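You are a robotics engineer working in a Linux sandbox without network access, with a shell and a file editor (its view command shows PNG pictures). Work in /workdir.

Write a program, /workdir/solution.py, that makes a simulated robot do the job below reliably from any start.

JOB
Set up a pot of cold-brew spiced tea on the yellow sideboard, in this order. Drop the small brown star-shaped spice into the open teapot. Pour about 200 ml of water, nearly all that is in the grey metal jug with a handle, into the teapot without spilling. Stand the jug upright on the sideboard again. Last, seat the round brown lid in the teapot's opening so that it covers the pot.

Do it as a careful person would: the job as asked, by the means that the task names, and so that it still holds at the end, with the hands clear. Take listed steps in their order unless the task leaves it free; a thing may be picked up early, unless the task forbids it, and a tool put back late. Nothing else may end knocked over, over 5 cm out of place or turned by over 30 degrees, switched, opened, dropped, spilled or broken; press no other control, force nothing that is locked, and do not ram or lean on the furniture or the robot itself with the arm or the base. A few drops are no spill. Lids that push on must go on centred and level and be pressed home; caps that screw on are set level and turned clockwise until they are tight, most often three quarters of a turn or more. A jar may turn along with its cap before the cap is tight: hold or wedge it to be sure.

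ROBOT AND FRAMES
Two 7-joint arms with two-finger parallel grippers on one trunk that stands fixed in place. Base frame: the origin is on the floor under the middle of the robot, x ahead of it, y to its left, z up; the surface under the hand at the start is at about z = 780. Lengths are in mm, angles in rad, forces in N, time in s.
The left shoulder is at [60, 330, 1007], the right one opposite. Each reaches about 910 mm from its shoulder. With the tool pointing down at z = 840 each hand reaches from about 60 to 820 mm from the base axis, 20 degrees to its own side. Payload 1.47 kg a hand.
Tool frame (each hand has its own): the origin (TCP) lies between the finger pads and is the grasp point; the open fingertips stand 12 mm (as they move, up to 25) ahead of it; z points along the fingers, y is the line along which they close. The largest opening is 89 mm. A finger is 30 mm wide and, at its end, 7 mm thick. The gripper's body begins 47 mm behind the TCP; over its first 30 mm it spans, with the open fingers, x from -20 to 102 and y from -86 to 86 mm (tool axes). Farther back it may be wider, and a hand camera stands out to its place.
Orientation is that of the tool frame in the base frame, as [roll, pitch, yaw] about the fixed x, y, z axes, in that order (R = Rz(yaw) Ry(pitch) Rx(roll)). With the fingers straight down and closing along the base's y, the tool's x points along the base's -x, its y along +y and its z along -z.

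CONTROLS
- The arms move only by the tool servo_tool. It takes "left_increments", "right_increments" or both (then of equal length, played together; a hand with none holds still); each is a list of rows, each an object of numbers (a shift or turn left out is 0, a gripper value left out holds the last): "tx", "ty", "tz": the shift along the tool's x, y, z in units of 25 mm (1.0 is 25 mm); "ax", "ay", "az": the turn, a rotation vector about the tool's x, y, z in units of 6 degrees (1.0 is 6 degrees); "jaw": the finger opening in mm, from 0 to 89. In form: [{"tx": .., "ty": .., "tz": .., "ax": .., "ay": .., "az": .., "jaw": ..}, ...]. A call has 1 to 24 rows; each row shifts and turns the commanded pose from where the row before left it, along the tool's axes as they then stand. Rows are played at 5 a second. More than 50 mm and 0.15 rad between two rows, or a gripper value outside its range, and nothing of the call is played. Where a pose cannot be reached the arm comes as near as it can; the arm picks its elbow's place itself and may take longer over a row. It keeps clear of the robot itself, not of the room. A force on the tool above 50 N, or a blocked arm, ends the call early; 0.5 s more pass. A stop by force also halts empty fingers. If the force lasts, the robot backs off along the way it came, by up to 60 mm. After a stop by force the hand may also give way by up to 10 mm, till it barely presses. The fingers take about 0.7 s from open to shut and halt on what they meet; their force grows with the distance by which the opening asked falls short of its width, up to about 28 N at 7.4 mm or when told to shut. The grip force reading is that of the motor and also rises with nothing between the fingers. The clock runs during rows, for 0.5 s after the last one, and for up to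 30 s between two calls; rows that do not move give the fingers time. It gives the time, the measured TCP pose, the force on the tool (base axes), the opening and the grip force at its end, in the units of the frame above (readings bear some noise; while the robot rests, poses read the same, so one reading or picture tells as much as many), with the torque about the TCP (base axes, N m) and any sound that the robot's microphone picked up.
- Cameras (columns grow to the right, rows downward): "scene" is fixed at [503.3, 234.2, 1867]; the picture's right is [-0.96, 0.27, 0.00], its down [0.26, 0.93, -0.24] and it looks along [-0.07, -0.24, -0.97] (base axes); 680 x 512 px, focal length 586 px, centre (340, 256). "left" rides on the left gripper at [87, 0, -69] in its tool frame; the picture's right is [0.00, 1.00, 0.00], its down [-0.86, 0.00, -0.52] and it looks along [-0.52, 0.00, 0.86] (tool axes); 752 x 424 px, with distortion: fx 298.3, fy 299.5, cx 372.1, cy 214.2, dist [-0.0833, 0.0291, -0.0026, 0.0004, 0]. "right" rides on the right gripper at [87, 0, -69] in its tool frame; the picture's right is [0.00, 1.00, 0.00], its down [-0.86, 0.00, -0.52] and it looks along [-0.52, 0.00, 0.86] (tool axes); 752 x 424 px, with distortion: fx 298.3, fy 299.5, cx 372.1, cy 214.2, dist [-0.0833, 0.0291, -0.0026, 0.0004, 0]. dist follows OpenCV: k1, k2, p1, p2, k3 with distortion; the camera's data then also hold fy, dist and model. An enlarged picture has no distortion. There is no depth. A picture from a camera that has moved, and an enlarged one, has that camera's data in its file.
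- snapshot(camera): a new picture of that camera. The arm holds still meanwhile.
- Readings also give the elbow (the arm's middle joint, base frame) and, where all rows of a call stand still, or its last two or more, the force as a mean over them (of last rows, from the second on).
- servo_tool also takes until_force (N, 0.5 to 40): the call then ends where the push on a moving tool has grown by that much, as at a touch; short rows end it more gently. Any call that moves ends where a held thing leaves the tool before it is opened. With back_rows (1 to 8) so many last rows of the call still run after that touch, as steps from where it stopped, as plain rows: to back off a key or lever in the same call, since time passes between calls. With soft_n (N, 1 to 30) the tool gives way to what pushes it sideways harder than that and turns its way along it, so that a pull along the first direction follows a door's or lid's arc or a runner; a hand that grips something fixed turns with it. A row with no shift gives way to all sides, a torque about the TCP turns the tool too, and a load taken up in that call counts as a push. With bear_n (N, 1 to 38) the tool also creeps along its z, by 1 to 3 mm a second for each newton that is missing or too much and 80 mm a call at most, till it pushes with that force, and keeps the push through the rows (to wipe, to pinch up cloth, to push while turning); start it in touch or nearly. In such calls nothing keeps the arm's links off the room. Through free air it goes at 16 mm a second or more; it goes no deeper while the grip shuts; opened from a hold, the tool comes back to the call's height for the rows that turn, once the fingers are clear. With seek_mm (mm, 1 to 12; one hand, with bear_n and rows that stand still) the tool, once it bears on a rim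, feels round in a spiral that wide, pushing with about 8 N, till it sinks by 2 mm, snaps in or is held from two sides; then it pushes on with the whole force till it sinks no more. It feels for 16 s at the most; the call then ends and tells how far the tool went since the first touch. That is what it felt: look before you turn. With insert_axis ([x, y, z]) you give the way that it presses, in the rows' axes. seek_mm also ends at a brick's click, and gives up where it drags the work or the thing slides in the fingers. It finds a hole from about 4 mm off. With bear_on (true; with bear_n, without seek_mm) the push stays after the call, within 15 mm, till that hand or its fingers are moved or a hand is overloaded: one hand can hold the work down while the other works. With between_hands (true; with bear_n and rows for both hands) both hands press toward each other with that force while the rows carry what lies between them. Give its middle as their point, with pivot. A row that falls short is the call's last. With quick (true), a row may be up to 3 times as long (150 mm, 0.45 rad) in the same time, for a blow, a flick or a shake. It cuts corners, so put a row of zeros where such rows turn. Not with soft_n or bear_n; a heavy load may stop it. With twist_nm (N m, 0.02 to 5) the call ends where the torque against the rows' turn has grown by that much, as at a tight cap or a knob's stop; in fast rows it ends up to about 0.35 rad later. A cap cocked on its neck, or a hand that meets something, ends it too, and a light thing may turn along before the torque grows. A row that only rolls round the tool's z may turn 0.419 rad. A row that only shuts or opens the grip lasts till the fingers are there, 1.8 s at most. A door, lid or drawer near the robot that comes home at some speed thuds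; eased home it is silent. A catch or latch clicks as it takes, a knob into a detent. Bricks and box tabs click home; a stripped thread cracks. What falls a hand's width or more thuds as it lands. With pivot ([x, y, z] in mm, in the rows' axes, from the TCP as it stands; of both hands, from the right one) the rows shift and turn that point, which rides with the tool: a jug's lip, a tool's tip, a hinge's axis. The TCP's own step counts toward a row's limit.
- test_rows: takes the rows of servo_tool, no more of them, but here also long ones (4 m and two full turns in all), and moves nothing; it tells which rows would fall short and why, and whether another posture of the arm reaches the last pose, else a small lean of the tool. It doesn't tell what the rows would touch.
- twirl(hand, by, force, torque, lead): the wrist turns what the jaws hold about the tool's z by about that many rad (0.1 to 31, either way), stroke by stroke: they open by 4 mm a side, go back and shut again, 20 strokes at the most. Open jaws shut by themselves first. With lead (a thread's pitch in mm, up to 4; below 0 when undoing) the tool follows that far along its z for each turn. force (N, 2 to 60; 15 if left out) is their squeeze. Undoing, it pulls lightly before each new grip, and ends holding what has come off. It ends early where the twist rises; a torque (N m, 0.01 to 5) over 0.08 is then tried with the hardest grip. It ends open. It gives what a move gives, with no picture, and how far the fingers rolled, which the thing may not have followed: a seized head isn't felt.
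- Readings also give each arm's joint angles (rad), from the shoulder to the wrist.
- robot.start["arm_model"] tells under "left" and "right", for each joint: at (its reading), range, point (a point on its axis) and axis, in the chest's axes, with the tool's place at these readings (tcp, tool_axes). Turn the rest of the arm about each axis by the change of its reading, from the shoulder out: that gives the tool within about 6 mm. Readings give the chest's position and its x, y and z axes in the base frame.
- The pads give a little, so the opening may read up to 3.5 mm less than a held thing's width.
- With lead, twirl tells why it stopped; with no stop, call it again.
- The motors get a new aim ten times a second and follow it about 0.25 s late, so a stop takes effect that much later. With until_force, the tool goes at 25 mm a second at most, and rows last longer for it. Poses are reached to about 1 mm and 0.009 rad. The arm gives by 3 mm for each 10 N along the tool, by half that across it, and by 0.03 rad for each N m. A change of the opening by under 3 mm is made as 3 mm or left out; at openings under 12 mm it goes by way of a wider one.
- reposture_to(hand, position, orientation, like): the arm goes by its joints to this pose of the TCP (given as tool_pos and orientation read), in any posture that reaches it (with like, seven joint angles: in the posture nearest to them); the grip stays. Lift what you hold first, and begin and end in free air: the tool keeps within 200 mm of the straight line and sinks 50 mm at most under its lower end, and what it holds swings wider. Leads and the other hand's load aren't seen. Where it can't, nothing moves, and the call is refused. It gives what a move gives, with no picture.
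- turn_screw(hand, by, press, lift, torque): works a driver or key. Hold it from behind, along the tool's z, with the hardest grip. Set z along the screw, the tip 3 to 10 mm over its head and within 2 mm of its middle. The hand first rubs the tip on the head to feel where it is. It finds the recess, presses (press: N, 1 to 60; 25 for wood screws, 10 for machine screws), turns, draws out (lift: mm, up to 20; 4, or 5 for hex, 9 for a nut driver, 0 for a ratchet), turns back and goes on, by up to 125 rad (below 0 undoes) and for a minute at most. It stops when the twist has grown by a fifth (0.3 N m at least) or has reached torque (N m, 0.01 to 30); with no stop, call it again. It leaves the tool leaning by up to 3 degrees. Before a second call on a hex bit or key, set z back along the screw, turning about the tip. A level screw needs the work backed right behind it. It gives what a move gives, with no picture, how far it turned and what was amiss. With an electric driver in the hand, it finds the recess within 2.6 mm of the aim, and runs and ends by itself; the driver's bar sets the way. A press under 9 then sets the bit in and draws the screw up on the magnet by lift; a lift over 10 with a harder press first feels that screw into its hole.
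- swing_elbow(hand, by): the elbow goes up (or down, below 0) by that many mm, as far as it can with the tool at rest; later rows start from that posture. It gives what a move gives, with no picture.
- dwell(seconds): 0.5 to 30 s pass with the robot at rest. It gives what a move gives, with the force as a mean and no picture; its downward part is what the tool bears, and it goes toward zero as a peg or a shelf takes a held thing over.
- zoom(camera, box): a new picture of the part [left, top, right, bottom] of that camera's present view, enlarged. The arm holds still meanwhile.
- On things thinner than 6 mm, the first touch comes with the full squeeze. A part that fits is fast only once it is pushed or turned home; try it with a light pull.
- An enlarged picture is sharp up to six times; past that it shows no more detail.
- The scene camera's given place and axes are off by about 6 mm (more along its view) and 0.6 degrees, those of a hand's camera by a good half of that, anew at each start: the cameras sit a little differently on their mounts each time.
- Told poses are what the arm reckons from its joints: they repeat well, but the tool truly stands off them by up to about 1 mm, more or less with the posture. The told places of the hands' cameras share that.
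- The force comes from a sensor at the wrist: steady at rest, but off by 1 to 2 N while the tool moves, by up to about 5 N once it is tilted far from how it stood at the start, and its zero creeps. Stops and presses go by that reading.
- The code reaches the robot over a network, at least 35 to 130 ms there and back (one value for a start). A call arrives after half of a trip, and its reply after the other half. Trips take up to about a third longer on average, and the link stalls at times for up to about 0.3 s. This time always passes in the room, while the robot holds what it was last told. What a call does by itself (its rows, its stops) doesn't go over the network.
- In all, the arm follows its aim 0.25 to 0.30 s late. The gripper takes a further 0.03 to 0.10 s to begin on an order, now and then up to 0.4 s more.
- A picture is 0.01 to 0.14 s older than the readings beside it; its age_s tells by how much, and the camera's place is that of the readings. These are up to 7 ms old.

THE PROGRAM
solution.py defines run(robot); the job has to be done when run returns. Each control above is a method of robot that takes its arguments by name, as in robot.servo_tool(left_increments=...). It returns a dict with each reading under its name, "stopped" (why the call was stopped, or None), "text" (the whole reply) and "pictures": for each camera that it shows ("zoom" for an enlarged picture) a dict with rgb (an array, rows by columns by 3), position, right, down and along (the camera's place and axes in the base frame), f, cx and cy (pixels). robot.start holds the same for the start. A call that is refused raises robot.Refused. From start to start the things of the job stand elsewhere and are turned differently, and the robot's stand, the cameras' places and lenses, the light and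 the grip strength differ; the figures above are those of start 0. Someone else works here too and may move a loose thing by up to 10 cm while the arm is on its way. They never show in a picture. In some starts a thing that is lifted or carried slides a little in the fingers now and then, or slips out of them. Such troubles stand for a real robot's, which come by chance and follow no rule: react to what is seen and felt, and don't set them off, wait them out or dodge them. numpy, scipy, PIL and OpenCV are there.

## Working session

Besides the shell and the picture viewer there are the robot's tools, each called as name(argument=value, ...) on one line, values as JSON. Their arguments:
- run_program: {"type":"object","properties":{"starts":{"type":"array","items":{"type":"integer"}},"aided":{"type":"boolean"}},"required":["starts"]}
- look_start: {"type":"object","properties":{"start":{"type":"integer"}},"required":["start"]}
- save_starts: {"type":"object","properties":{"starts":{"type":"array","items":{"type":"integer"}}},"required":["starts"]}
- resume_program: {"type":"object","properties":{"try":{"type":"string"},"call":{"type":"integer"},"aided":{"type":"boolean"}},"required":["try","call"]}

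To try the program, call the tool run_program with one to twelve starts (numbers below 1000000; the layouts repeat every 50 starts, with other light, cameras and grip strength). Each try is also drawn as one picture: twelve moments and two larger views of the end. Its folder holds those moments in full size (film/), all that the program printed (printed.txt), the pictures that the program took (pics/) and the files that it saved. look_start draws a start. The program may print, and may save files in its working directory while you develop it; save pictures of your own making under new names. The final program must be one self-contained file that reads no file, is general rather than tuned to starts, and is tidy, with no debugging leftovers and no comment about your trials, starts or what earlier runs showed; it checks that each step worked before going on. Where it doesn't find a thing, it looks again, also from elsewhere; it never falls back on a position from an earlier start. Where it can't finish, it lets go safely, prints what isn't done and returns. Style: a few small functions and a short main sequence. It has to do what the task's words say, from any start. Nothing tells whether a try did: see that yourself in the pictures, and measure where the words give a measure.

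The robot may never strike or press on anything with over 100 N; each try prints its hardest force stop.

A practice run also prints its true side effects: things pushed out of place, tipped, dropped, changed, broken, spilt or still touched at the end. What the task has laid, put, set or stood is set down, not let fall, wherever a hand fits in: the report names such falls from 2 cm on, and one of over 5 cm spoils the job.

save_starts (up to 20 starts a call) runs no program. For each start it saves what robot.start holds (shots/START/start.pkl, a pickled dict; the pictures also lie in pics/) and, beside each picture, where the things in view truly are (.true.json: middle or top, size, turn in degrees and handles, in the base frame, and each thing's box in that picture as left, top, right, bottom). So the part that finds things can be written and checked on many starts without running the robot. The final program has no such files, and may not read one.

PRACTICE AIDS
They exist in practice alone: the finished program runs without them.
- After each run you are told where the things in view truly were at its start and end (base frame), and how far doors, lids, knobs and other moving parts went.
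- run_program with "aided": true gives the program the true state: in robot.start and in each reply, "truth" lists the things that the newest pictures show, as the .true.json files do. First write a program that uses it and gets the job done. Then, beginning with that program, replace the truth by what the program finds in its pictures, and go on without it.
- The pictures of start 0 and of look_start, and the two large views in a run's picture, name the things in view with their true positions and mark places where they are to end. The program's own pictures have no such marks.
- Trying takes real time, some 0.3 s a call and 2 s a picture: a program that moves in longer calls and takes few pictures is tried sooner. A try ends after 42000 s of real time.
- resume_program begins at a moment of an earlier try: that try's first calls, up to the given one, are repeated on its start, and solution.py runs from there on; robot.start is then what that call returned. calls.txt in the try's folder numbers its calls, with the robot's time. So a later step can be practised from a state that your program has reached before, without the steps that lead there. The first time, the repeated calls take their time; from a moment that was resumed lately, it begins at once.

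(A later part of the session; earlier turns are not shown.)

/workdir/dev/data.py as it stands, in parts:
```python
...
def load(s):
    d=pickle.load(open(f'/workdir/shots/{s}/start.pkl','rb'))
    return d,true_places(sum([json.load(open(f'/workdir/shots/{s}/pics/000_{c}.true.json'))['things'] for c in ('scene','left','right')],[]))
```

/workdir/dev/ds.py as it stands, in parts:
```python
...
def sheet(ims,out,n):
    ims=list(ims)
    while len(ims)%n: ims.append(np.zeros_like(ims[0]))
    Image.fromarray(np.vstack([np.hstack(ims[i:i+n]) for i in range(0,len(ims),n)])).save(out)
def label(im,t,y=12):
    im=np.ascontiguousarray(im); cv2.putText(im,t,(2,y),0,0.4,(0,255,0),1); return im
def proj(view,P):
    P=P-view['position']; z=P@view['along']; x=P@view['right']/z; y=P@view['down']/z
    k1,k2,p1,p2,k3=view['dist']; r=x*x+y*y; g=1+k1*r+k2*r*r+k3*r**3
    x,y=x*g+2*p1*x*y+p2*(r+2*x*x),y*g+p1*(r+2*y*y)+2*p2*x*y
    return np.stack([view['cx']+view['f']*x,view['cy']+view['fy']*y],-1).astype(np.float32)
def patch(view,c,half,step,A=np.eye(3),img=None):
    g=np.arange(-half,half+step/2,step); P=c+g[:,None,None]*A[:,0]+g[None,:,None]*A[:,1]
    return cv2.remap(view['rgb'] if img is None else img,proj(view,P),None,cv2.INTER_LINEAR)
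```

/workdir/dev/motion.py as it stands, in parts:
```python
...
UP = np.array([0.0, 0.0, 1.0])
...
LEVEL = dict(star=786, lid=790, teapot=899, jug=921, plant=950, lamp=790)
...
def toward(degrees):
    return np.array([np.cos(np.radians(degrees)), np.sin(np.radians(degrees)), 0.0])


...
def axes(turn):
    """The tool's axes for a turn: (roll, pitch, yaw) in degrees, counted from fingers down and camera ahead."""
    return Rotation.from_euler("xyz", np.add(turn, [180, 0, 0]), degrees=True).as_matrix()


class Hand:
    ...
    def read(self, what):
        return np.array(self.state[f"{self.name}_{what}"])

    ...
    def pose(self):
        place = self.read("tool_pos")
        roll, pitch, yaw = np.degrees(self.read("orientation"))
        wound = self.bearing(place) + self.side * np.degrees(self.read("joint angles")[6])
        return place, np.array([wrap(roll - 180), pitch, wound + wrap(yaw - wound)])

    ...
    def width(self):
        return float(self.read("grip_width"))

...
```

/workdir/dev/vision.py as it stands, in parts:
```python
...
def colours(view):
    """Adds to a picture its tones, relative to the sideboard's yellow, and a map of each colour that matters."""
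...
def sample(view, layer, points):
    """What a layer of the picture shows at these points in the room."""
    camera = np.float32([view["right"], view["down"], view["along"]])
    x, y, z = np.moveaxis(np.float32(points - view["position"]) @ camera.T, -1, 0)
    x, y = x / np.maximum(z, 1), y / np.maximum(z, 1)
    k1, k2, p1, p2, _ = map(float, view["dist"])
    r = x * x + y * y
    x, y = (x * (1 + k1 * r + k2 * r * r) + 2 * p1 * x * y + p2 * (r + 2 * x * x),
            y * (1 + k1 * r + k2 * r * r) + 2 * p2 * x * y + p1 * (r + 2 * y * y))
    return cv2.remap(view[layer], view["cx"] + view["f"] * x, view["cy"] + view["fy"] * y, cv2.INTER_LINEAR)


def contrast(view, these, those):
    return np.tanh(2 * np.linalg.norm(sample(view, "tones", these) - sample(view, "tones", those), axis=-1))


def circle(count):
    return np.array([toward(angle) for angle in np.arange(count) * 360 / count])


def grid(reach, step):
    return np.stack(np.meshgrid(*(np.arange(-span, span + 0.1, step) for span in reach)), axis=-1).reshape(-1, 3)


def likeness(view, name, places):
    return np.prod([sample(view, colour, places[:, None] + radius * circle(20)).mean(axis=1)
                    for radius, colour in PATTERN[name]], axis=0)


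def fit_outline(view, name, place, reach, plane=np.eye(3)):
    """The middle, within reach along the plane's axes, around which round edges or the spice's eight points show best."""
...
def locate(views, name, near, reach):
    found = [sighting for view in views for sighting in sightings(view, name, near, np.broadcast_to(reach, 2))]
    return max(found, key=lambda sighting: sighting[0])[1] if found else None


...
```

View /tmp/a.png

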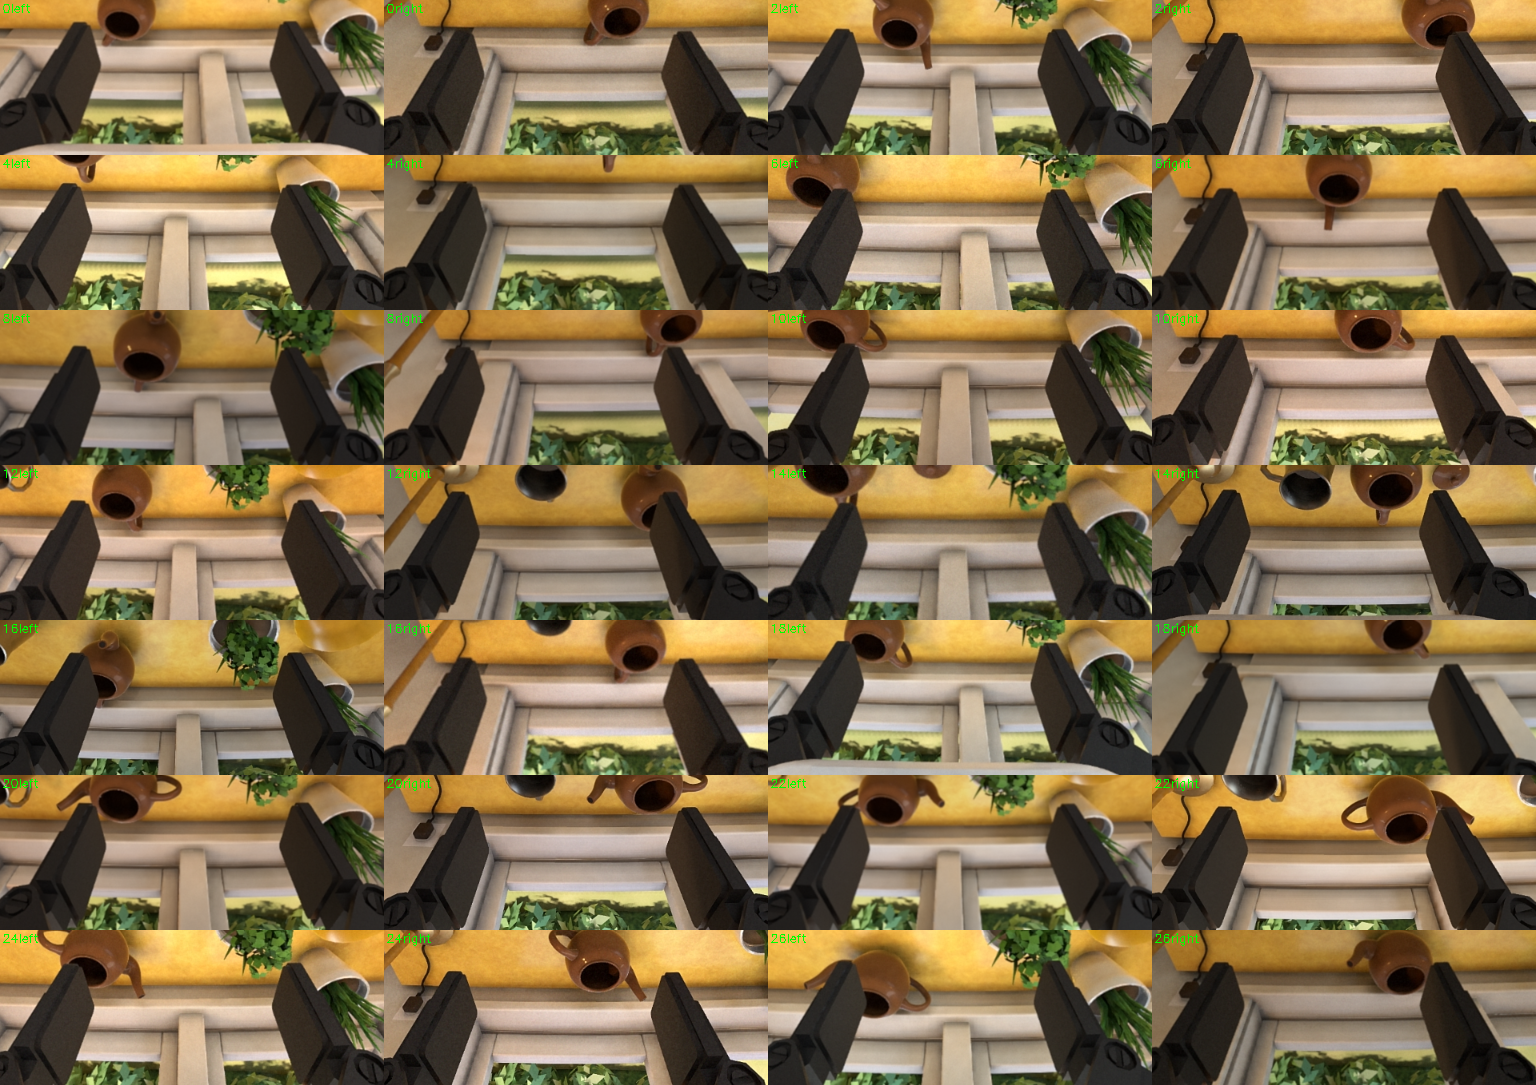

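save_starts(starts=[100,101,102,103,104,105,106,107,108,109,110,111,112,113,114,115,116,117,50,62])

```text
shots/100: start.pkl, pics/000_scene.true.json, pics/000_right.true.json, pics/000_left.true.json
shots/101: start.pkl, pics/000_scene.true.json, pics/000_right.true.json, pics/000_left.true.json
shots/102: start.pkl, pics/000_scene.true.json, pics/000_right.true.json, pics/000_left.true.json
shots/103: start.pkl, pics/000_scene.true.json, pics/000_right.true.json, pics/000_left.true.json
shots/104: start.pkl, pics/000_scene.true.json, pics/000_right.true.json, pics/000_left.true.json
shots/105: start.pkl, pics/000_scene.true.json, pics/000_right.true.json, pics/000_left.true.json
shots/106: start.pkl, pics/000_scene.true.json, pics/000_right.true.json, pics/000_left.true.json
shots/107: start.pkl, pics/000_scene.true.json, pics/000_right.true.json, pics/000_left.true.json
shots/108: start.pkl, pics/000_scene.true.json, pics/000_right.true.json, pics/000_left.true.json
shots/109: start.pkl, pics/000_scene.true.json, pics/000_right.true.json, pics/000_left.true.json
shots/110: start.pkl, pics/000_scene.true.json, pics/000_right.true.json, pics/000_left.true.json
shots/111: start.pkl, pics/000_scene.true.json, pics/000_right.true.json, pics/000_left.true.json
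shots/112: start.pkl, pics/000_scene.true.json, pics/000_right.true.json, pics/000_left.true.json
shots/113: start.pkl, pics/000_scene.true.json, pics/000_right.true.json, pics/000_left.true.json
shots/114: start.pkl, pics/000_scene.true.json, pics/000_right.true.json, pics/000_left.true.json
shots/115: start.pkl, pics/000_scene.true.json, pics/000_right.true.json, pics/000_left.true.json
shots/116: start.pkl, pics/000_scene.true.json, pics/000_right.true.json, pics/000_left.true.json
shots/117: start.pkl, pics/000_scene.true.json, pics/000_right.true.json, pics/000_left.true.json
shots/50: start.pkl, pics/000_scene.true.json, pics/000_right.true.json, pics/000_left.true.json
shots/62: start.pkl, pics/000_scene.true.json, pics/000_right.true.json, pics/000_left.true.json
```

save_starts(starts=[54,57,59,60,61,63,64,65,66,68,69,70,67,71,72,73,74,75,76,77])

```text
shots/54: start.pkl, pics/000_scene.true.json, pics/000_right.true.json, pics/000_left.true.json
shots/57: start.pkl, pics/000_scene.true.json, pics/000_right.true.json, pics/000_left.true.json
shots/59: start.pkl, pics/000_scene.true.json, pics/000_right.true.json, pics/000_left.true.json
shots/60: start.pkl, pics/000_scene.true.json, pics/000_right.true.json, pics/000_left.true.json
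shots/61: start.pkl, pics/000_scene.true.json, pics/000_right.true.json, pics/000_left.true.json
shots/63: start.pkl, pics/000_scene.true.json, pics/000_right.true.json, pics/000_left.true.json
shots/64: start.pkl, pics/000_scene.true.json, pics/000_right.true.json, pics/000_left.true.json
shots/65: start.pkl, pics/000_scene.true.json, pics/000_right.true.json, pics/000_left.true.json
shots/66: start.pkl, pics/000_scene.true.json, pics/000_right.true.json, pics/000_left.true.json
shots/68: start.pkl, pics/000_scene.true.json, pics/000_right.true.json, pics/000_left.true.json
shots/69: start.pkl, pics/000_scene.true.json, pics/000_right.true.json, pics/000_left.true.json
shots/70: start.pkl, pics/000_scene.true.json, pics/000_right.true.json, pics/000_left.true.json
shots/67: start.pkl, pics/000_scene.true.json, pics/000_right.true.json, pics/000_left.true.json
shots/71: start.pkl, pics/000_scene.true.json, pics/000_right.true.json, pics/000_left.true.json
shots/72: start.pkl, pics/000_scene.true.json, pics/000_right.true.json, pics/000_left.true.json
shots/73: start.pkl, pics/000_scene.true.json, pics/000_right.true.json, pics/000_left.true.json
shots/74: start.pkl, pics/000_scene.true.json, pics/000_right.true.json, pics/000_left.true.json
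shots/75: start.pkl, pics/000_scene.true.json, pics/000_right.true.json, pics/000_left.true.json
shots/76: start.pkl, pics/000_scene.true.json, pics/000_right.true.json, pics/000_left.true.json
shots/77: start.pkl, pics/000_scene.true.json, pics/000_right.true.json, pics/000_left.true.json
```

```bash
cd /workdir; cat > dev/cal3.py <<'E'
import sys,time,os; sys.path.insert(0,'/workdir/dev')
from ds import *
exec(open('/workdir/dev/motion.py').read()+open('/workdir/dev/vision.py').read())
X=pickle.load(open('/workdir/dev/mount.pkl','rb')); T={}
for (r,h),x in sorted(X.items()): T[int(r.split('start')[1]),h]=x
def finger_shift(view,place,turn,width):
    edges=[([x,y,12],[0,0,.7]) for y in (width/2,-width/2) for x in range(-13,14,2)]+[([-15,y,z],[-.7,0,0]) for y in (width/2,-width/2) for z in range(-16,11,2)]+[([15,y*k,12],[.5,0,.5]) for y in (width/2,-width/2) for k in (1.03,1.06,1.09,1.12)]
    edge,out=np.array(edges).transpose(1,0,2)
    shift=np.zeros(3)
    for reach,step,w in (((16,10,16),1,2),((1.5,1.5,1.5),.25,1)):
        S=shift+grid(reach,step)
        o,i=(sample(view,'tones',place+(S[:,None]+edge+k*w*out)@axes(turn).T).mean(-1) for k in (1,-1))
        fit=np.tanh(o-i).mean(1); shift=S[fit.argmax()]
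    return shift,fit.max(),edge
ims=[];E=[];OUT={}
for s in sorted(map(int,os.listdir('/workdir/shots'))):
    d=pickle.load(open(f'/workdir/shots/{s}/start.pkl','rb'))
    for h in ('left','right'):
        v=colours(d['pictures'][h]); p=np.array(d[h+'_tool_pos']); t=np.degrees(d[h+'_orientation'])-[180,0,0]
        t0=time.time(); sh,f,edge=finger_shift(v,p,t,d[h+'_grip_width']); OUT[s,h]=sh
        if (s,h) in T:
            x=T[s,h]; e=[x[:3]+np.cross(x[3:]*np.pi/180,r)-sh for r in ([-87,0,81],[-87,0,164],[-39,0,269])]; E.append(e)
            print(s,h,sh,'%.2f'%f,*e,'%.2f'%(time.time()-t0))
        im=cv2.resize(d['pictures'][h]['rgb'],None,fx=2,fy=2)
        for u in proj(v,p+(edge+sh)@axes(t).T): cv2.circle(im,(int(2*u[0]+.5),int(2*u[1]+.5)),1,(0,255,255),-1)
        ims.append((f,label(im[460:,340:1180],f'{s}{h} {f:.2f}')))
print(np.mean(E,0),np.std(E,0),sep='\n'); sheet([i for f,i in sorted(ims,key=lambda x:x[0])[:6]],'/tmp/a.png',2); pickle.dump(OUT,open('/workdir/dev/fingers.pkl','wb'))
print(np.mean(list(OUT.values()),0),np.std(list(OUT.values()),0),np.min(list(OUT.values()),0),np.max(list(OUT.values()),0))
E
python3 dev/cal3.py | tail -48
```

```text
75 right [2.   1.5  0.25] 0.51 [-3.97  1.77  7.12] [-2.83  1.14  7.12] [-1.39 -0.05  6.46] 0.23
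76 left [-1.75 -1.25  2.75] 0.33 [-0.36  0.73  1.48] [-0.61  0.49  1.48] [-0.92  0.3   1.63] 0.24
76 right [-7.5  -1.75  4.75] 0.46 [-2.91  0.41  5.57] [-2.89  0.51  5.57] [-2.86  0.92  5.56] 0.25
77 left [ 2.25 -2.75  2.5 ] 0.48 [-1.51  0.15  5.01] [-0.82 -0.35  5.01] [ 0.04 -0.51  4.61] 0.28
77 right [0.5  2.75 0.  ] 0.56 [2.34 1.36 5.12] [0.65 0.94 5.12] [-1.48  0.52  6.09] 0.24
100 left [  3.     2.25 -13.  ] 0.58 [0.47 0.58 1.97] [-0.67  0.31  1.97] [-2.11 -0.19  2.63] 0.25
100 right [ 1.    3.25 -1.5 ] 0.56 [-2.87  1.55  5.46] [-2.66  1.14  5.46] [-2.39  0.71  5.34] 0.23
101 left [ 1.75 -1.75  1.  ] 0.38 [ 0.14 -0.17  0.92] [-0.61  0.41  0.92] [-1.56  1.49  1.35] 0.24
101 right [ 4.  -1.   0.5] 0.48 [-5.57 -0.2   6.58] [-4.61 -0.59  6.58] [-3.39 -1.56  6.02] 0.24
102 left [ 0.75  2.   -1.75] 0.60 [-1.06 -0.23  3.12] [-0.64  0.2   3.12] [-0.11  0.62  2.87] 0.23
102 right [ 0.25 -3.   -1.25] 0.53 [-3.53 -0.23  4.7 ] [-2.65 -0.72  4.7 ] [-1.54 -1.57  4.19] 0.24
103 left [-0.5   0.5   0.25] 0.55 [0.49 0.64 2.25] [0.34 0.31 2.25] [ 0.16 -0.37  2.34] 0.30
103 right [ 6.25 -2.25 -4.5 ] 0.51 [2.16 0.41 7.23] [1.06 0.14 7.23] [-0.34 -0.21  7.86] 0.24
104 left [ 0.5 -1.5  3. ] 0.48 [-0.71 -0.64  5.1 ] [-0.83  0.06  5.1 ] [-0.98  0.76  5.17] 0.25
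104 right [ 0.5 -1.   0. ] 0.54 [2.48 0.35 5.69] [1.68 0.4  5.69] [0.67 0.59 6.15] 0.25
105 left [ 6.  -0.5 -7. ] 0.61 [0.34 0.01 1.73] [0.06 0.02 1.73] [-0.29  0.37  1.89] 0.23
105 right [-3.5  -3.    2.25] 0.54 [-3.84  0.2   5.76] [-2.6  -0.41  5.76] [-1.02 -1.54  5.04] 0.23
106 left [-3.25 -1.75  1.75] 0.50 [0.25 0.31 3.62] [ 0.12 -0.25  3.62] [-0.03 -0.95  3.69] 0.26
106 right [ 3.25  1.5  -5.  ] 0.51 [2.48 1.53 4.92] [1.79 1.06 4.92] [0.92 0.85 5.32] 0.24
107 left [ 2.25 -1.75 -1.75] 0.38 [0.13 0.86 1.3 ] [-1.17  0.72  1.3 ] [-2.82  0.12  2.05] 0.29
107 right [ 3.75 -2.75 -2.25] 0.53 [-2.87  2.73  6.11] [-2.61  2.43  6.11] [-2.28  1.82  5.96] 0.25
108 left [ 0.25 -0.5   4.  ] 0.57 [-1.07 -0.05  4.33] [-1.66 -0.42  4.33] [-2.42 -0.9   4.68] 0.25
108 right [-0.25 -2.75  1.  ] 0.43 [-0.39 -0.89  6.4 ] [-0.55 -0.72  6.4 ] [-0.75 -0.76  6.49] 0.27
109 left [-0.75  1.5  -3.25] 0.38 [ 1.34  0.86 -1.8 ] [ 0.78  0.17 -1.8 ] [ 0.08 -0.84 -1.48] 0.26
109 right [ 5.   -3.   -4.25] 0.41 [-1.44  2.22  6.69] [-1.85  0.61  6.69] [-2.36 -1.43  6.92] 0.24
110 left [-1.25 -0.75 -4.75] 0.56 [0.77 0.63 4.01] [-0.26 -0.04  4.01] [-1.57 -1.07  4.61] 0.25
110 right [-6. -4.  5.] 0.55 [-2.95  2.08  4.39] [-3.26  1.52  4.39] [-3.65  0.57  4.57] 0.25
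111 left [-1.75  0.5   0.25] 0.48 [ 1.48 -0.95  1.65] [ 0.56 -1.41  1.65] [-0.6  -2.12  2.18] 0.24
111 right [-4.  -3.5 -0.5] 0.45 [-3.2   1.53  6.87] [-2.93  0.64  6.87] [-2.6  -0.78  6.72] 0.26
112 left [-2.75  1.25 -4.75] 0.45 [-0.03  0.21  3.09] [-1.23 -0.1   3.09] [-2.74 -1.17  3.78] 0.25
112 right [ 1.  2. -2.] 0.56 [1.39 0.28 5.72] [1.11 0.21 5.72] [0.75 0.16 5.88] 0.23
113 left [ 1.25 -2.75  2.5 ] 0.52 [ 0.98 -0.13  0.93] [ 0.85 -0.49  0.93] [ 0.69 -0.57  1.  ] 0.24
113 right [-5.   -3.   -1.75] 0.61 [-3.03  0.37  6.41] [-3.19 -0.02  6.41] [-3.39 -0.6   6.5 ] 0.24
114 left [-5.   -0.5   3.25] 0.36 [0.55 1.08 1.22] [0.43 1.02 1.22] [0.29 1.25 1.29] 0.24
114 right [ 0.75 -1.   -5.5 ] 0.57 [-3.53  1.84  5.74] [-3.1   0.4   5.74] [-2.56 -1.46  5.49] 0.29
115 left [-1.75 -1.75  1.75] 0.45 [ 0.64  1.37 -1.95] [ 0.25  0.44 -1.95] [-0.23 -0.28 -1.73] 0.26
115 right [-1.   -1.25  2.5 ] 0.52 [-0.19 -0.6   4.8 ] [-0.66 -0.73  4.8 ] [-1.26 -1.04  5.07] 0.24
116 left [-7.25 -1.25  2.  ] 0.35 [-0.57 -0.27  2.35] [-1.25 -0.29  2.35] [-2.1  -0.1   2.74] 0.24
116 right [ 1.75  4.   -1.75] 0.54 [-3.21 -0.88  5.21] [-2.79 -1.08  5.21] [-2.26 -1.4   4.97] 0.25
117 left [ 5.5   0.75 -3.75] 0.65 [1.99 1.24 2.51] [1.36 1.13 2.51] [0.57 0.88 2.87] 0.24
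117 right [-3.5  -0.75  3.75] 0.54 [-4.25  1.27  3.57] [-4.18  1.42  3.57] [-4.09  1.49  3.53] 0.25
[[-0.51  0.42  3.77]
 [-0.77  0.06  3.77]
 [-1.08 -0.41  3.91]]
[[2.31 0.93 2.62]
 [1.99 0.85 2.62]
 [1.88 1.07 2.56]]
[ 0.47 -0.59 -0.97] [2.98 1.98 3.58] [ -7.75  -4.25 -13.  ] [6.5  4.25 9.75]
```

View /tmp/a.png

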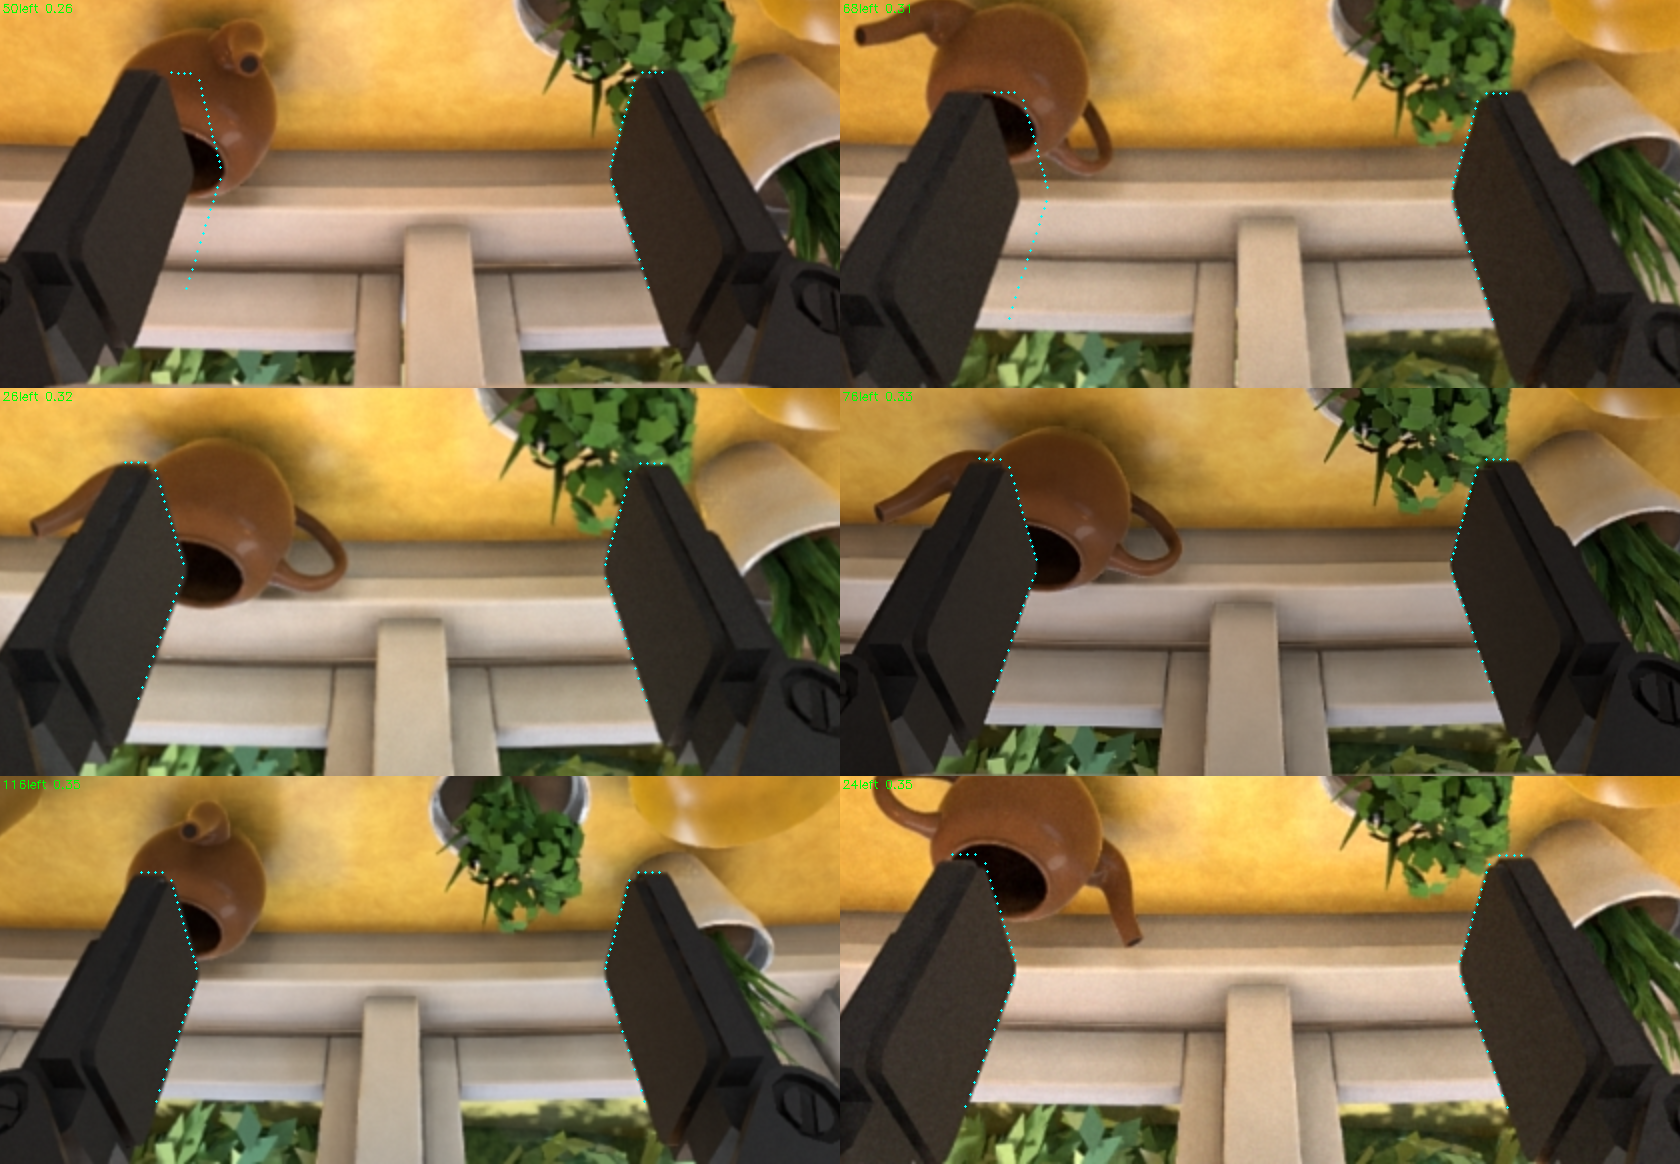

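```bash
cd /workdir; cat > dev/cal4.py <<'E'
import sys,time,os; sys.path.insert(0,'/workdir/dev')
from ds import *
exec(open('/workdir/dev/motion.py').read()+open('/workdir/dev/vision.py').read())
def camera_error(view, place, turn, width):
    corners = np.array([[-15, 0, -18], [-15, 0, 12], [15, 0, 12], [15, 6.5, 12], [15, 6.5, -2]]) + [0, width / 2, 0]
    edge = np.linspace(corners[:-1], corners[1:], 12)[1:-1].reshape(-1, 3)
    inward = [0, width / 2 + 3, -15] - edge
    inward = np.tile([[1, 0, 0], [0, 0, -1], [-1, 0, 0], [0, -0.7, 0]], (10, 1))
    error = np.zeros(3)
    for reach, step, half in (((18, 10, 18), 1, 1.5), ((1.5, 1.5, 1.5), 0.25, 1)):
        errors = error + grid(reach, step)
        fit = np.prod([contrast(view, *(place + (errors[:, None] + (edge + way * inward) * [1, side, 1]) @ axes(turn).T
                                        for way in (half, -half))).mean(axis=1) for side in (1, -1)], axis=0)
        error = errors[fit.argmax()]
    return error, fit.max(), np.vstack([edge,edge*[1,-1,1]])
ims=[];OUT={};OLD=pickle.load(open('/workdir/dev/fingers.pkl','rb'))
for s in sorted(map(int,os.listdir('/workdir/shots'))):
    d=pickle.load(open(f'/workdir/shots/{s}/start.pkl','rb'))
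    for h in ('left','right'):
        v=colours(d['pictures'][h]); p=np.array(d[h+'_tool_pos']); t=np.degrees(d[h+'_orientation'])-[180,0,0]
        t0=time.time(); sh,f,edge=camera_error(v,p,t,d[h+'_grip_width']); OUT[s,h]=sh
        if np.linalg.norm(sh-OLD[s,h])>2: print(s,h,sh,OLD[s,h],f)
        im=cv2.resize(d['pictures'][h]['rgb'],None,fx=2,fy=2)
        for u in proj(v,p+(edge+sh)@axes(t).T): cv2.circle(im,(int(2*u[0]+1),int(2*u[1]+1)),1,(0,255,255),-1)
        ims.append((f-np.linalg.norm(sh-OLD[s,h])*.1,label(im[460:,340:1180],f'{s}{h} {f:.2f}')))
sheet([i for f,i in sorted(ims,key=lambda x:x[0])[:6]],'/tmp/a.png',2); pickle.dump(OUT,open('/workdir/dev/fingers2.pkl','wb'))
print(np.mean(list(OUT.values()),0),np.std(list(OUT.values()),0),np.min(list(OUT.values()),0),np.max(list(OUT.values()),0),time.time()-t0)
D=np.array([OUT[k]-OLD[k] for k in OUT]); print(np.percentile(D,[5,50,95],axis=0))
E
python3 dev/cal4.py
```

```text
50 left [-0.5  -1.5   2.75] [-7.75  1.75  9.75] 0.7834654
68 left [-1.  -2.5 -3. ] [-7.75  0.5   3.75] 0.89881635
[ 0.82 -0.62 -1.29] [2.83 1.98 3.51] [ -7.5   -4.25 -13.75] [6.5  4.5  6.75] 1.3109326362609863
[[-0.25 -0.25 -0.75]
 [ 0.25  0.   -0.25]
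 [ 0.75  0.25  0.26]]
```

View /tmp/a.png

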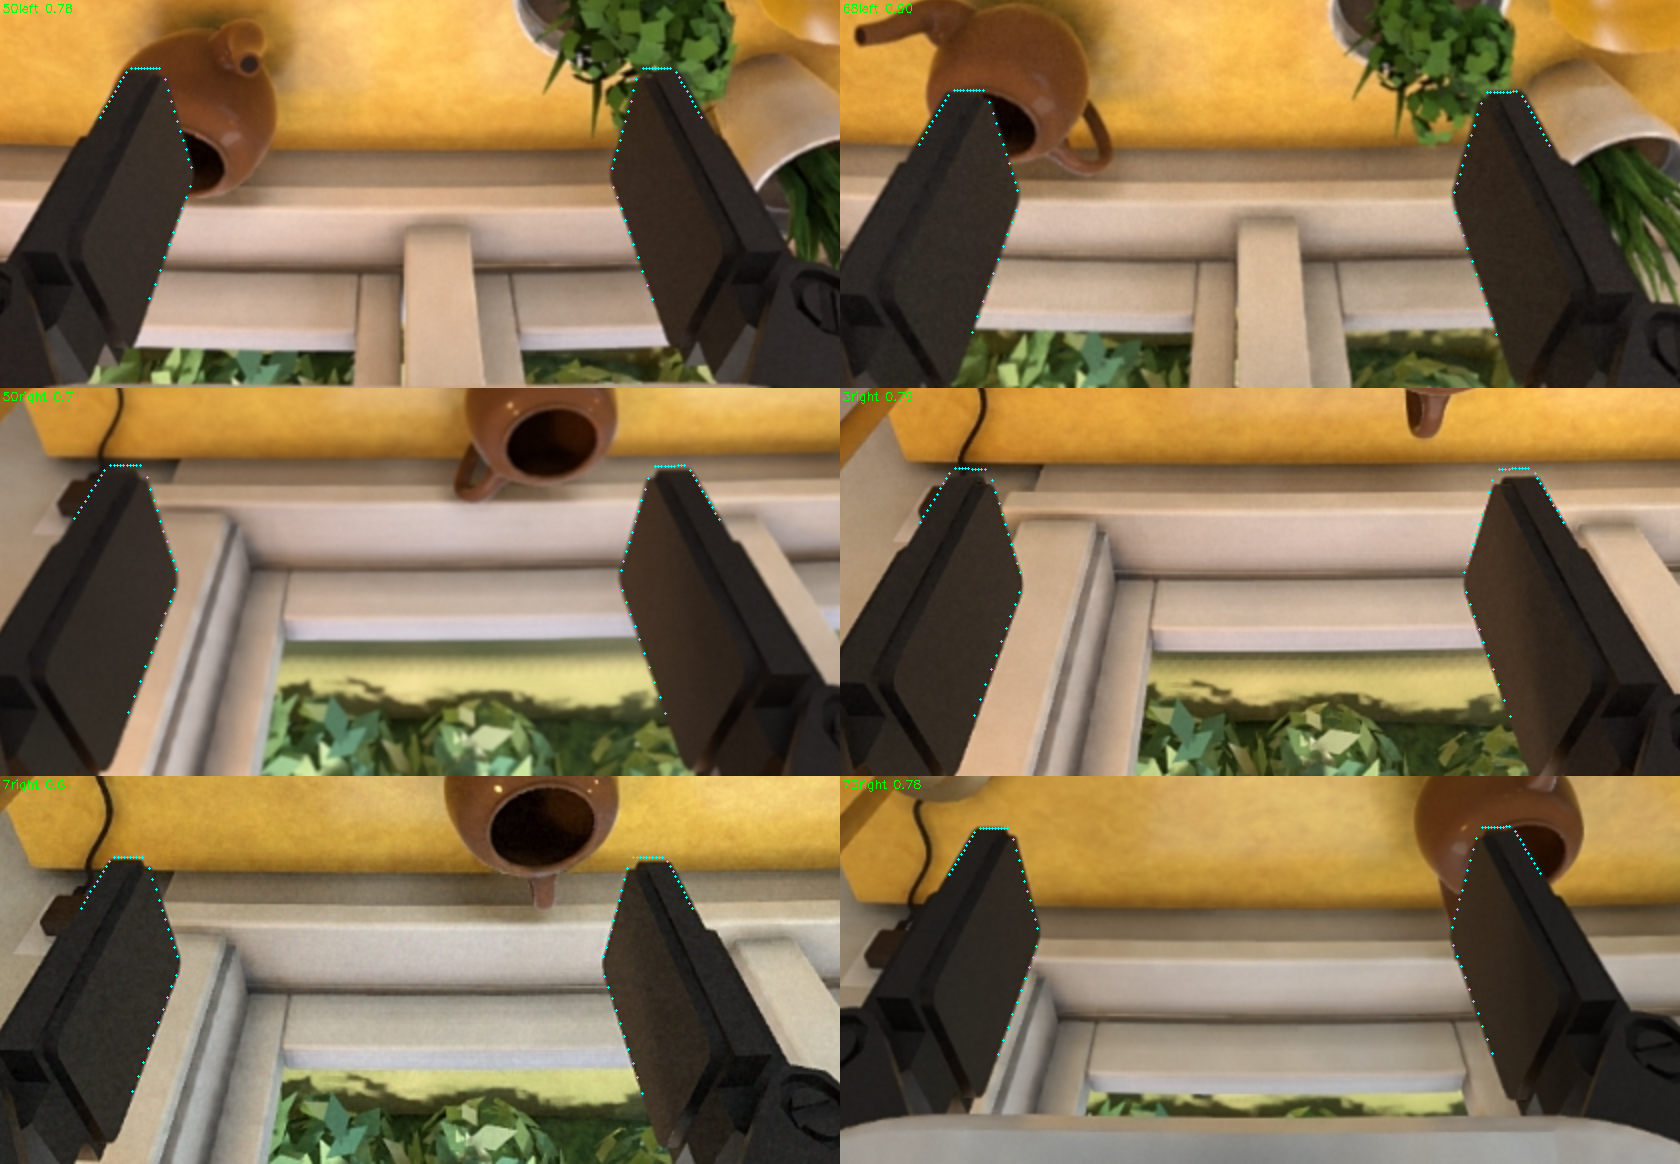

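```bash
cd /workdir; python3 - <<'E'
import re
p='/workdir/dev/vision.py'; s=open(p).read()
s=s.replace('''    return cv2.remap(view[layer], view["cx"] + view["f"] * x, view["cy"] + view["fy"] * y, cv2.INTER_LINEAR)''','''    column, row = view["cx"] - 0.5 + view["f"] * x, view["cy"] - 0.5 + view["fy"] * y
    return cv2.remap(view[layer], column, row, cv2.INTER_LINEAR)''')
s=s.replace('''def likeness(''','''def mount_error(hand, view):
    """How far the camera sits off its given place, in the tool's axes, told by the outline of the open fingers."""
    place, turn = hand.pose()
    corners = np.array([[-15, 0, -18], [-15, 0, 11.7], [14.5, 0, 11.5], [14.5, 6.5, 11.5], [15, 6.5, -2]])
    edge = np.linspace(corners[:-1], corners[1:], 12)[1:-1] + [0, hand.width() / 2, 0]
    inward, error = np.array([[1, 0, 0], [0, 0, -1], [-1, 0, 0], [0, -0.7, 0]]), 0
    for reach, step, half in (((18, 10, 18), 1, 1.5), ((1.5, 1.5, 1.5), 0.25, 1)):
        errors = (error + grid(reach, step))[:, None]
        fit = np.prod([contrast(view, *(place + (errors + (edge + way * inward).reshape(-1, 3) * side) @ axes(turn).T
                                        for way in (half, -half))).mean(axis=1) for side in (1, [1, -1, 1])], axis=0)
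        error = errors[fit.argmax(), 0]
    return error * (fit.max() > 0.55)


def likeness(''')
open(p,'w').write(s)
E
cat > dev/calib.py <<'E'
"""mount errors of saved starts, and looks with the correction applied"""
import os,pickle,numpy as np
from types import SimpleNamespace
import ds
def errors(G,fresh=False):
    f='/workdir/dev/fingers3.pkl'; OUT={} if fresh or not os.path.exists(f) else pickle.load(open(f,'rb'))
    for s in sorted(map(int,os.listdir('/workdir/shots'))):
        if (s,'left') in OUT or s<50: continue
        d=pickle.load(open(f'/workdir/shots/{s}/start.pkl','rb'))
        for h in ('left','right'):
            hand=SimpleNamespace(pose=lambda:(np.array(d[h+'_tool_pos']),np.degrees(d[h+'_orientation'])-[180,0,0]),width=lambda:d[h+'_grip_width'])
            OUT[s,h]=G['mount_error'](hand,G['colours'](d['pictures'][h]))
    pickle.dump(OUT,open(f,'wb')); return OUT
def looks(G,pattern):
    E=errors(G)
    for d in ds.looks(pattern):
        if 'by' not in d: continue
        k=int(d['run'].split('start')[1]),d['hand']; e=d.get('error',E.get(k))
        if e is None: continue
        d['view']=dict(d['view'],position=d['view']['position']-G['axes'](d['pose'][1])@e); yield d
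E
cat > dev/ev10.py <<'E'
import sys; sys.path.insert(0,'/workdir/dev')
from ds import *
import calib,collections
exec(open('/workdir/dev/motion.py').read()+open('/workdir/dev/vision.py').read())
if len(sys.argv)>2: exec(open(sys.argv[2]).read())
R=collections.defaultdict(list)
for d in calib.looks(globals(),sys.argv[1]):
    name={'inspect_jug':'jug','close_in':d.get('name'),'sight_teapot':'teapot','pour_water':'jug'}.get(d['by'])
    if name is None or name not in d['true'] or d['true'][name][2]>3: continue
    c=d['true'][name][0]
    if abs(c[2]-LEVEL[name])>4 or name!='teapot' and np.linalg.norm((c-d['pose'][0])[:2])>80: continue
    f=locate([colours(d['view'])],name,c+[4,-4,0],25)
    R[name,d['by'],d['up'] if name=='teapot' else d['by']=='close_in' and d['pose'][0][2]-c[2]<dict(star=120,lid=140,jug=60)[name]].append([np.nan]*2 if f is None else ((f-c)@axes((0,0,d['pose'][1][2])))[:2])
for k in sorted(R,key=str):
    L=np.array(R[k]); print(k,len(L),'miss',np.isnan(L[:,0]).sum(),'mean',np.nanmean(L,0),'std',np.nanstd(L,0),'max',np.nanmax(abs(L),0))
E=np.array(list(calib.errors(globals()).values())); print(E.mean(0),E.std(0))
E
time python3 dev/ev10.py 'runs/027_* runs/031_* runs/034_* runs/037_* runs/04[45]_*'
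```

```text
('jug', 'close_in', np.False_) 51 miss 0 mean [0.39 1.57] std [2.78 0.8 ] max [5.95 3.1 ]
('jug', 'close_in', np.True_) 51 miss 2 mean [0.22 1.76] std [2.48 0.61] max [4.56 3.29]
('jug', 'inspect_jug', False) 111 miss 5 mean [-1.5   0.62] std [2.2  1.61] max [5.06 3.85]
('jug', 'pour_water', False) 42 miss 0 mean [-0.02  1.43] std [2.74 0.81] max [5.53 2.83]
('lid', 'close_in', np.False_) 52 miss 0 mean [-0.55  0.17] std [0.92 0.75] max [2.5  2.02]
('lid', 'close_in', np.True_) 52 miss 0 mean [-0.16  0.11] std [0.68 0.53] max [1.76 1.35]
('star', 'close_in', np.False_) 52 miss 0 mean [-0.03  0.2 ] std [0.74 0.73] max [1.51 1.56]
('star', 'close_in', np.True_) 51 miss 0 mean [0.56 0.16] std [0.6  0.51] max [2.45 1.85]
('teapot', 'sight_teapot', 'drop_spice') 44 miss 0 mean [-0.89 -0.16] std [0.85 0.85] max [2.64 2.26]
('teapot', 'sight_teapot', 'pour_water') 44 miss 0 mean [ 1.91 -3.98] std [0.97 0.99] max [4.19 6.19]
('teapot', 'sight_teapot', 'seat_lid') 46 miss 0 mean [-2.08 -0.19] std [1.06 0.8 ] max [3.86 2.02]
[ 0.59 -0.53 -0.53] [2.97 2.01 3.71]
real	1m6.081s
user	1m3.772s
sys	0m3.299s
```

```bash
cd /workdir; python3 - <<'E'
import sys; sys.path.insert(0,'/workdir/dev')
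from ds import *
import calib
exec(open('/workdir/dev/motion.py').read()+open('/workdir/dev/vision.py').read())
seen=set(); ims=[]; keep=[]
for d in calib.looks(globals(),'runs/027_* runs/031_* runs/034_* runs/037_* runs/04[45]_*'):
    if d['by']!='inspect_jug': continue
    keep.append(d)
    s=d['run'].split('start')[1]
    if s in seen and d['id']!='045/113:34': continue
    seen.add(s); v=colours(d['view']); c,yaw=d['true']['jug'][:2]
    if abs(c[2]-921)>3: continue
    pl,o=fit_outline(v,'jug',c,(10,10,6)); rgb=cv2.GaussianBlur(v['rgb'].astype(np.float32),(0,0),.7); v['f32']=rgb
    y=rgb[...,1]-rgb[...,2]; ref=np.median(rgb[y>=np.percentile(y,85)],0); y2=y*(rgb[...,0]<248); ref2=np.median(rgb[y2>=np.percentile(y2,90)],0)
    med=lambda P,l='tones':np.median(sample(v,l,P[None]),1)[0]
    out,drop=np.array([[58,64,70,76,82],[26,29,33,38,45]])[...,None]
    f=lambda t:np.array([t[0]-t[1],t[2]-t[1],-t[1]])
    print(d['id'],ref.round(),ref2.round(),'in',f(med(pl+25*circle(20))),'wall',f(med(pl+36*circle(20))),'rim',f(med(pl+40.6*circle(20))),'handle',f(med(pl+out*toward(yaw)-drop*UP)))
    A=np.array([toward(yaw+90),toward(yaw),UP]).T
    ims.append(label(patch(v,pl+20*toward(yaw),80,.7,A),d['id']))
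sheet(ims,'/tmp/a.png',7); pickle.dump(keep,open('/tmp/inspect.pkl','wb'))
E
```

```text
034/100:03 [231. 176.  69.] [231. 175.  67.] in [-0.11  0.72  0.96] wall [-0.13  0.7   1.64] rim [-0.09  0.67  0.58] handle [-0.02  0.59  0.69]
034/101:02 [209. 156.  58.] [211. 158.  58.] in [-0.1   0.69  0.97] wall [-0.04  0.57  1.67] rim [-0.11  0.66  0.86] handle [-0.03  0.65  0.79]
034/102:02 [221. 177.  73.] [222. 179.  75.] in [-0.07  0.64  0.99] wall [-0.08  0.57  1.79] rim [-0.05  0.65  0.91] handle [-0.07  0.62  0.8 ]
034/103:02 [222. 168.  66.] [223. 168.  64.] in [-0.1   0.74  0.9 ] wall [-0.07  0.65  1.66] rim [-0.12  0.74  0.85] handle [-0.14  0.77  0.46]
037/104:02 [232. 166.  61.] [233. 167.  61.] in [-0.11  0.73  0.91] wall [-0.1   0.69  1.69] rim [-0.09  0.68  0.75] handle [-0.03  0.74  0.44]
037/105:02 [236. 165.  60.] [236. 165.  59.] in [-0.12  0.73  0.95] wall [-0.11  0.71  1.79] rim [-0.11  0.68  0.78] handle [-0.07  0.66  1.  ]
037/106:02 [223. 167.  67.] [226. 169.  69.] in [-0.06  0.65  1.1 ] wall [0.02 0.5  1.79] rim [-0.04  0.61  0.98] handle [-0.12  0.64  0.59]
037/107:02 [255. 205.  87.] [239. 174.  63.] in [-0.02  0.62  0.98] wall [-0.03  0.57  1.72] rim [-0.03  0.6   0.83] handle [-0.04  0.57  0.77]
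037/108:02 [199. 155.  65.] [200. 156.  65.] in [-0.09  0.65  1.01] wall [-0.09  0.53  1.8 ] rim [-0.05  0.55  0.84] handle [-0.19  0.77  0.14]
037/109:02 [213. 159.  63.] [214. 161.  64.] in [-0.05  0.67  0.94] wall [-0.06  0.55  1.65] rim [-0.06  0.67  0.88] handle [-0.1   0.62  0.69]
045/110:02 [203. 149.  56.] [205. 151.  57.] in [-0.09  0.66  1.01] wall [-0.08  0.59  1.79] rim [-0.06  0.6   0.85] handle [-0.1   0.64  0.77]
045/111:02 [206. 166.  69.] [208. 167.  69.] in [-0.08  0.65  0.91] wall [-0.12  0.62  1.62] rim [-0.08  0.65  0.79] handle [0.   0.55 0.82]
045/112:02 [197. 143.  54.] [200. 146.  56.] in [-0.05  0.66  0.98] wall [-0.06  0.62  1.74] rim [-0.09  0.68  0.76] handle [-0.06  0.7   0.53]
045/113:02 [254. 231.  91.] [212. 156.  60.] in [0.08 0.68 0.9 ] wall [0.07 0.67 1.72] rim [0.04 0.71 0.76] handle [0.07 0.56 0.67]
045/113:34 [254. 247.  97.] [208. 148.  63.] in [0.22 0.65 1.06] wall [0.16 0.7  1.71] rim [0.1  0.7  0.73] handle [0.17 0.6  0.8 ]
045/114:02 [196. 143.  52.] [197. 143.  51.] in [-0.1   0.76  0.91] wall [-0.14  0.72  1.67] rim [-0.24  0.79  0.72] handle [-0.1   0.63  0.69]
045/115:02 [198. 149.  58.] [201. 152.  61.] in [-0.08  0.69  0.99] wall [-0.03  0.54  1.84] rim [-0.04  0.61  0.94] handle [-0.06  0.69  0.97]
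045/116:02 [250. 189.  78.] [241. 177.  66.] in [-0.09  0.66  0.92] wall [-0.1   0.64  1.72] rim [-0.07  0.61  0.83] handle [-0.02  0.63  0.77]
045/117:02 [237. 169.  62.] [238. 170.  62.] in [-0.11  0.75  0.96] wall [-0.11  0.74  1.79] rim [-0.12  0.71  0.65] handle [-0.08  0.66  0.67]
```

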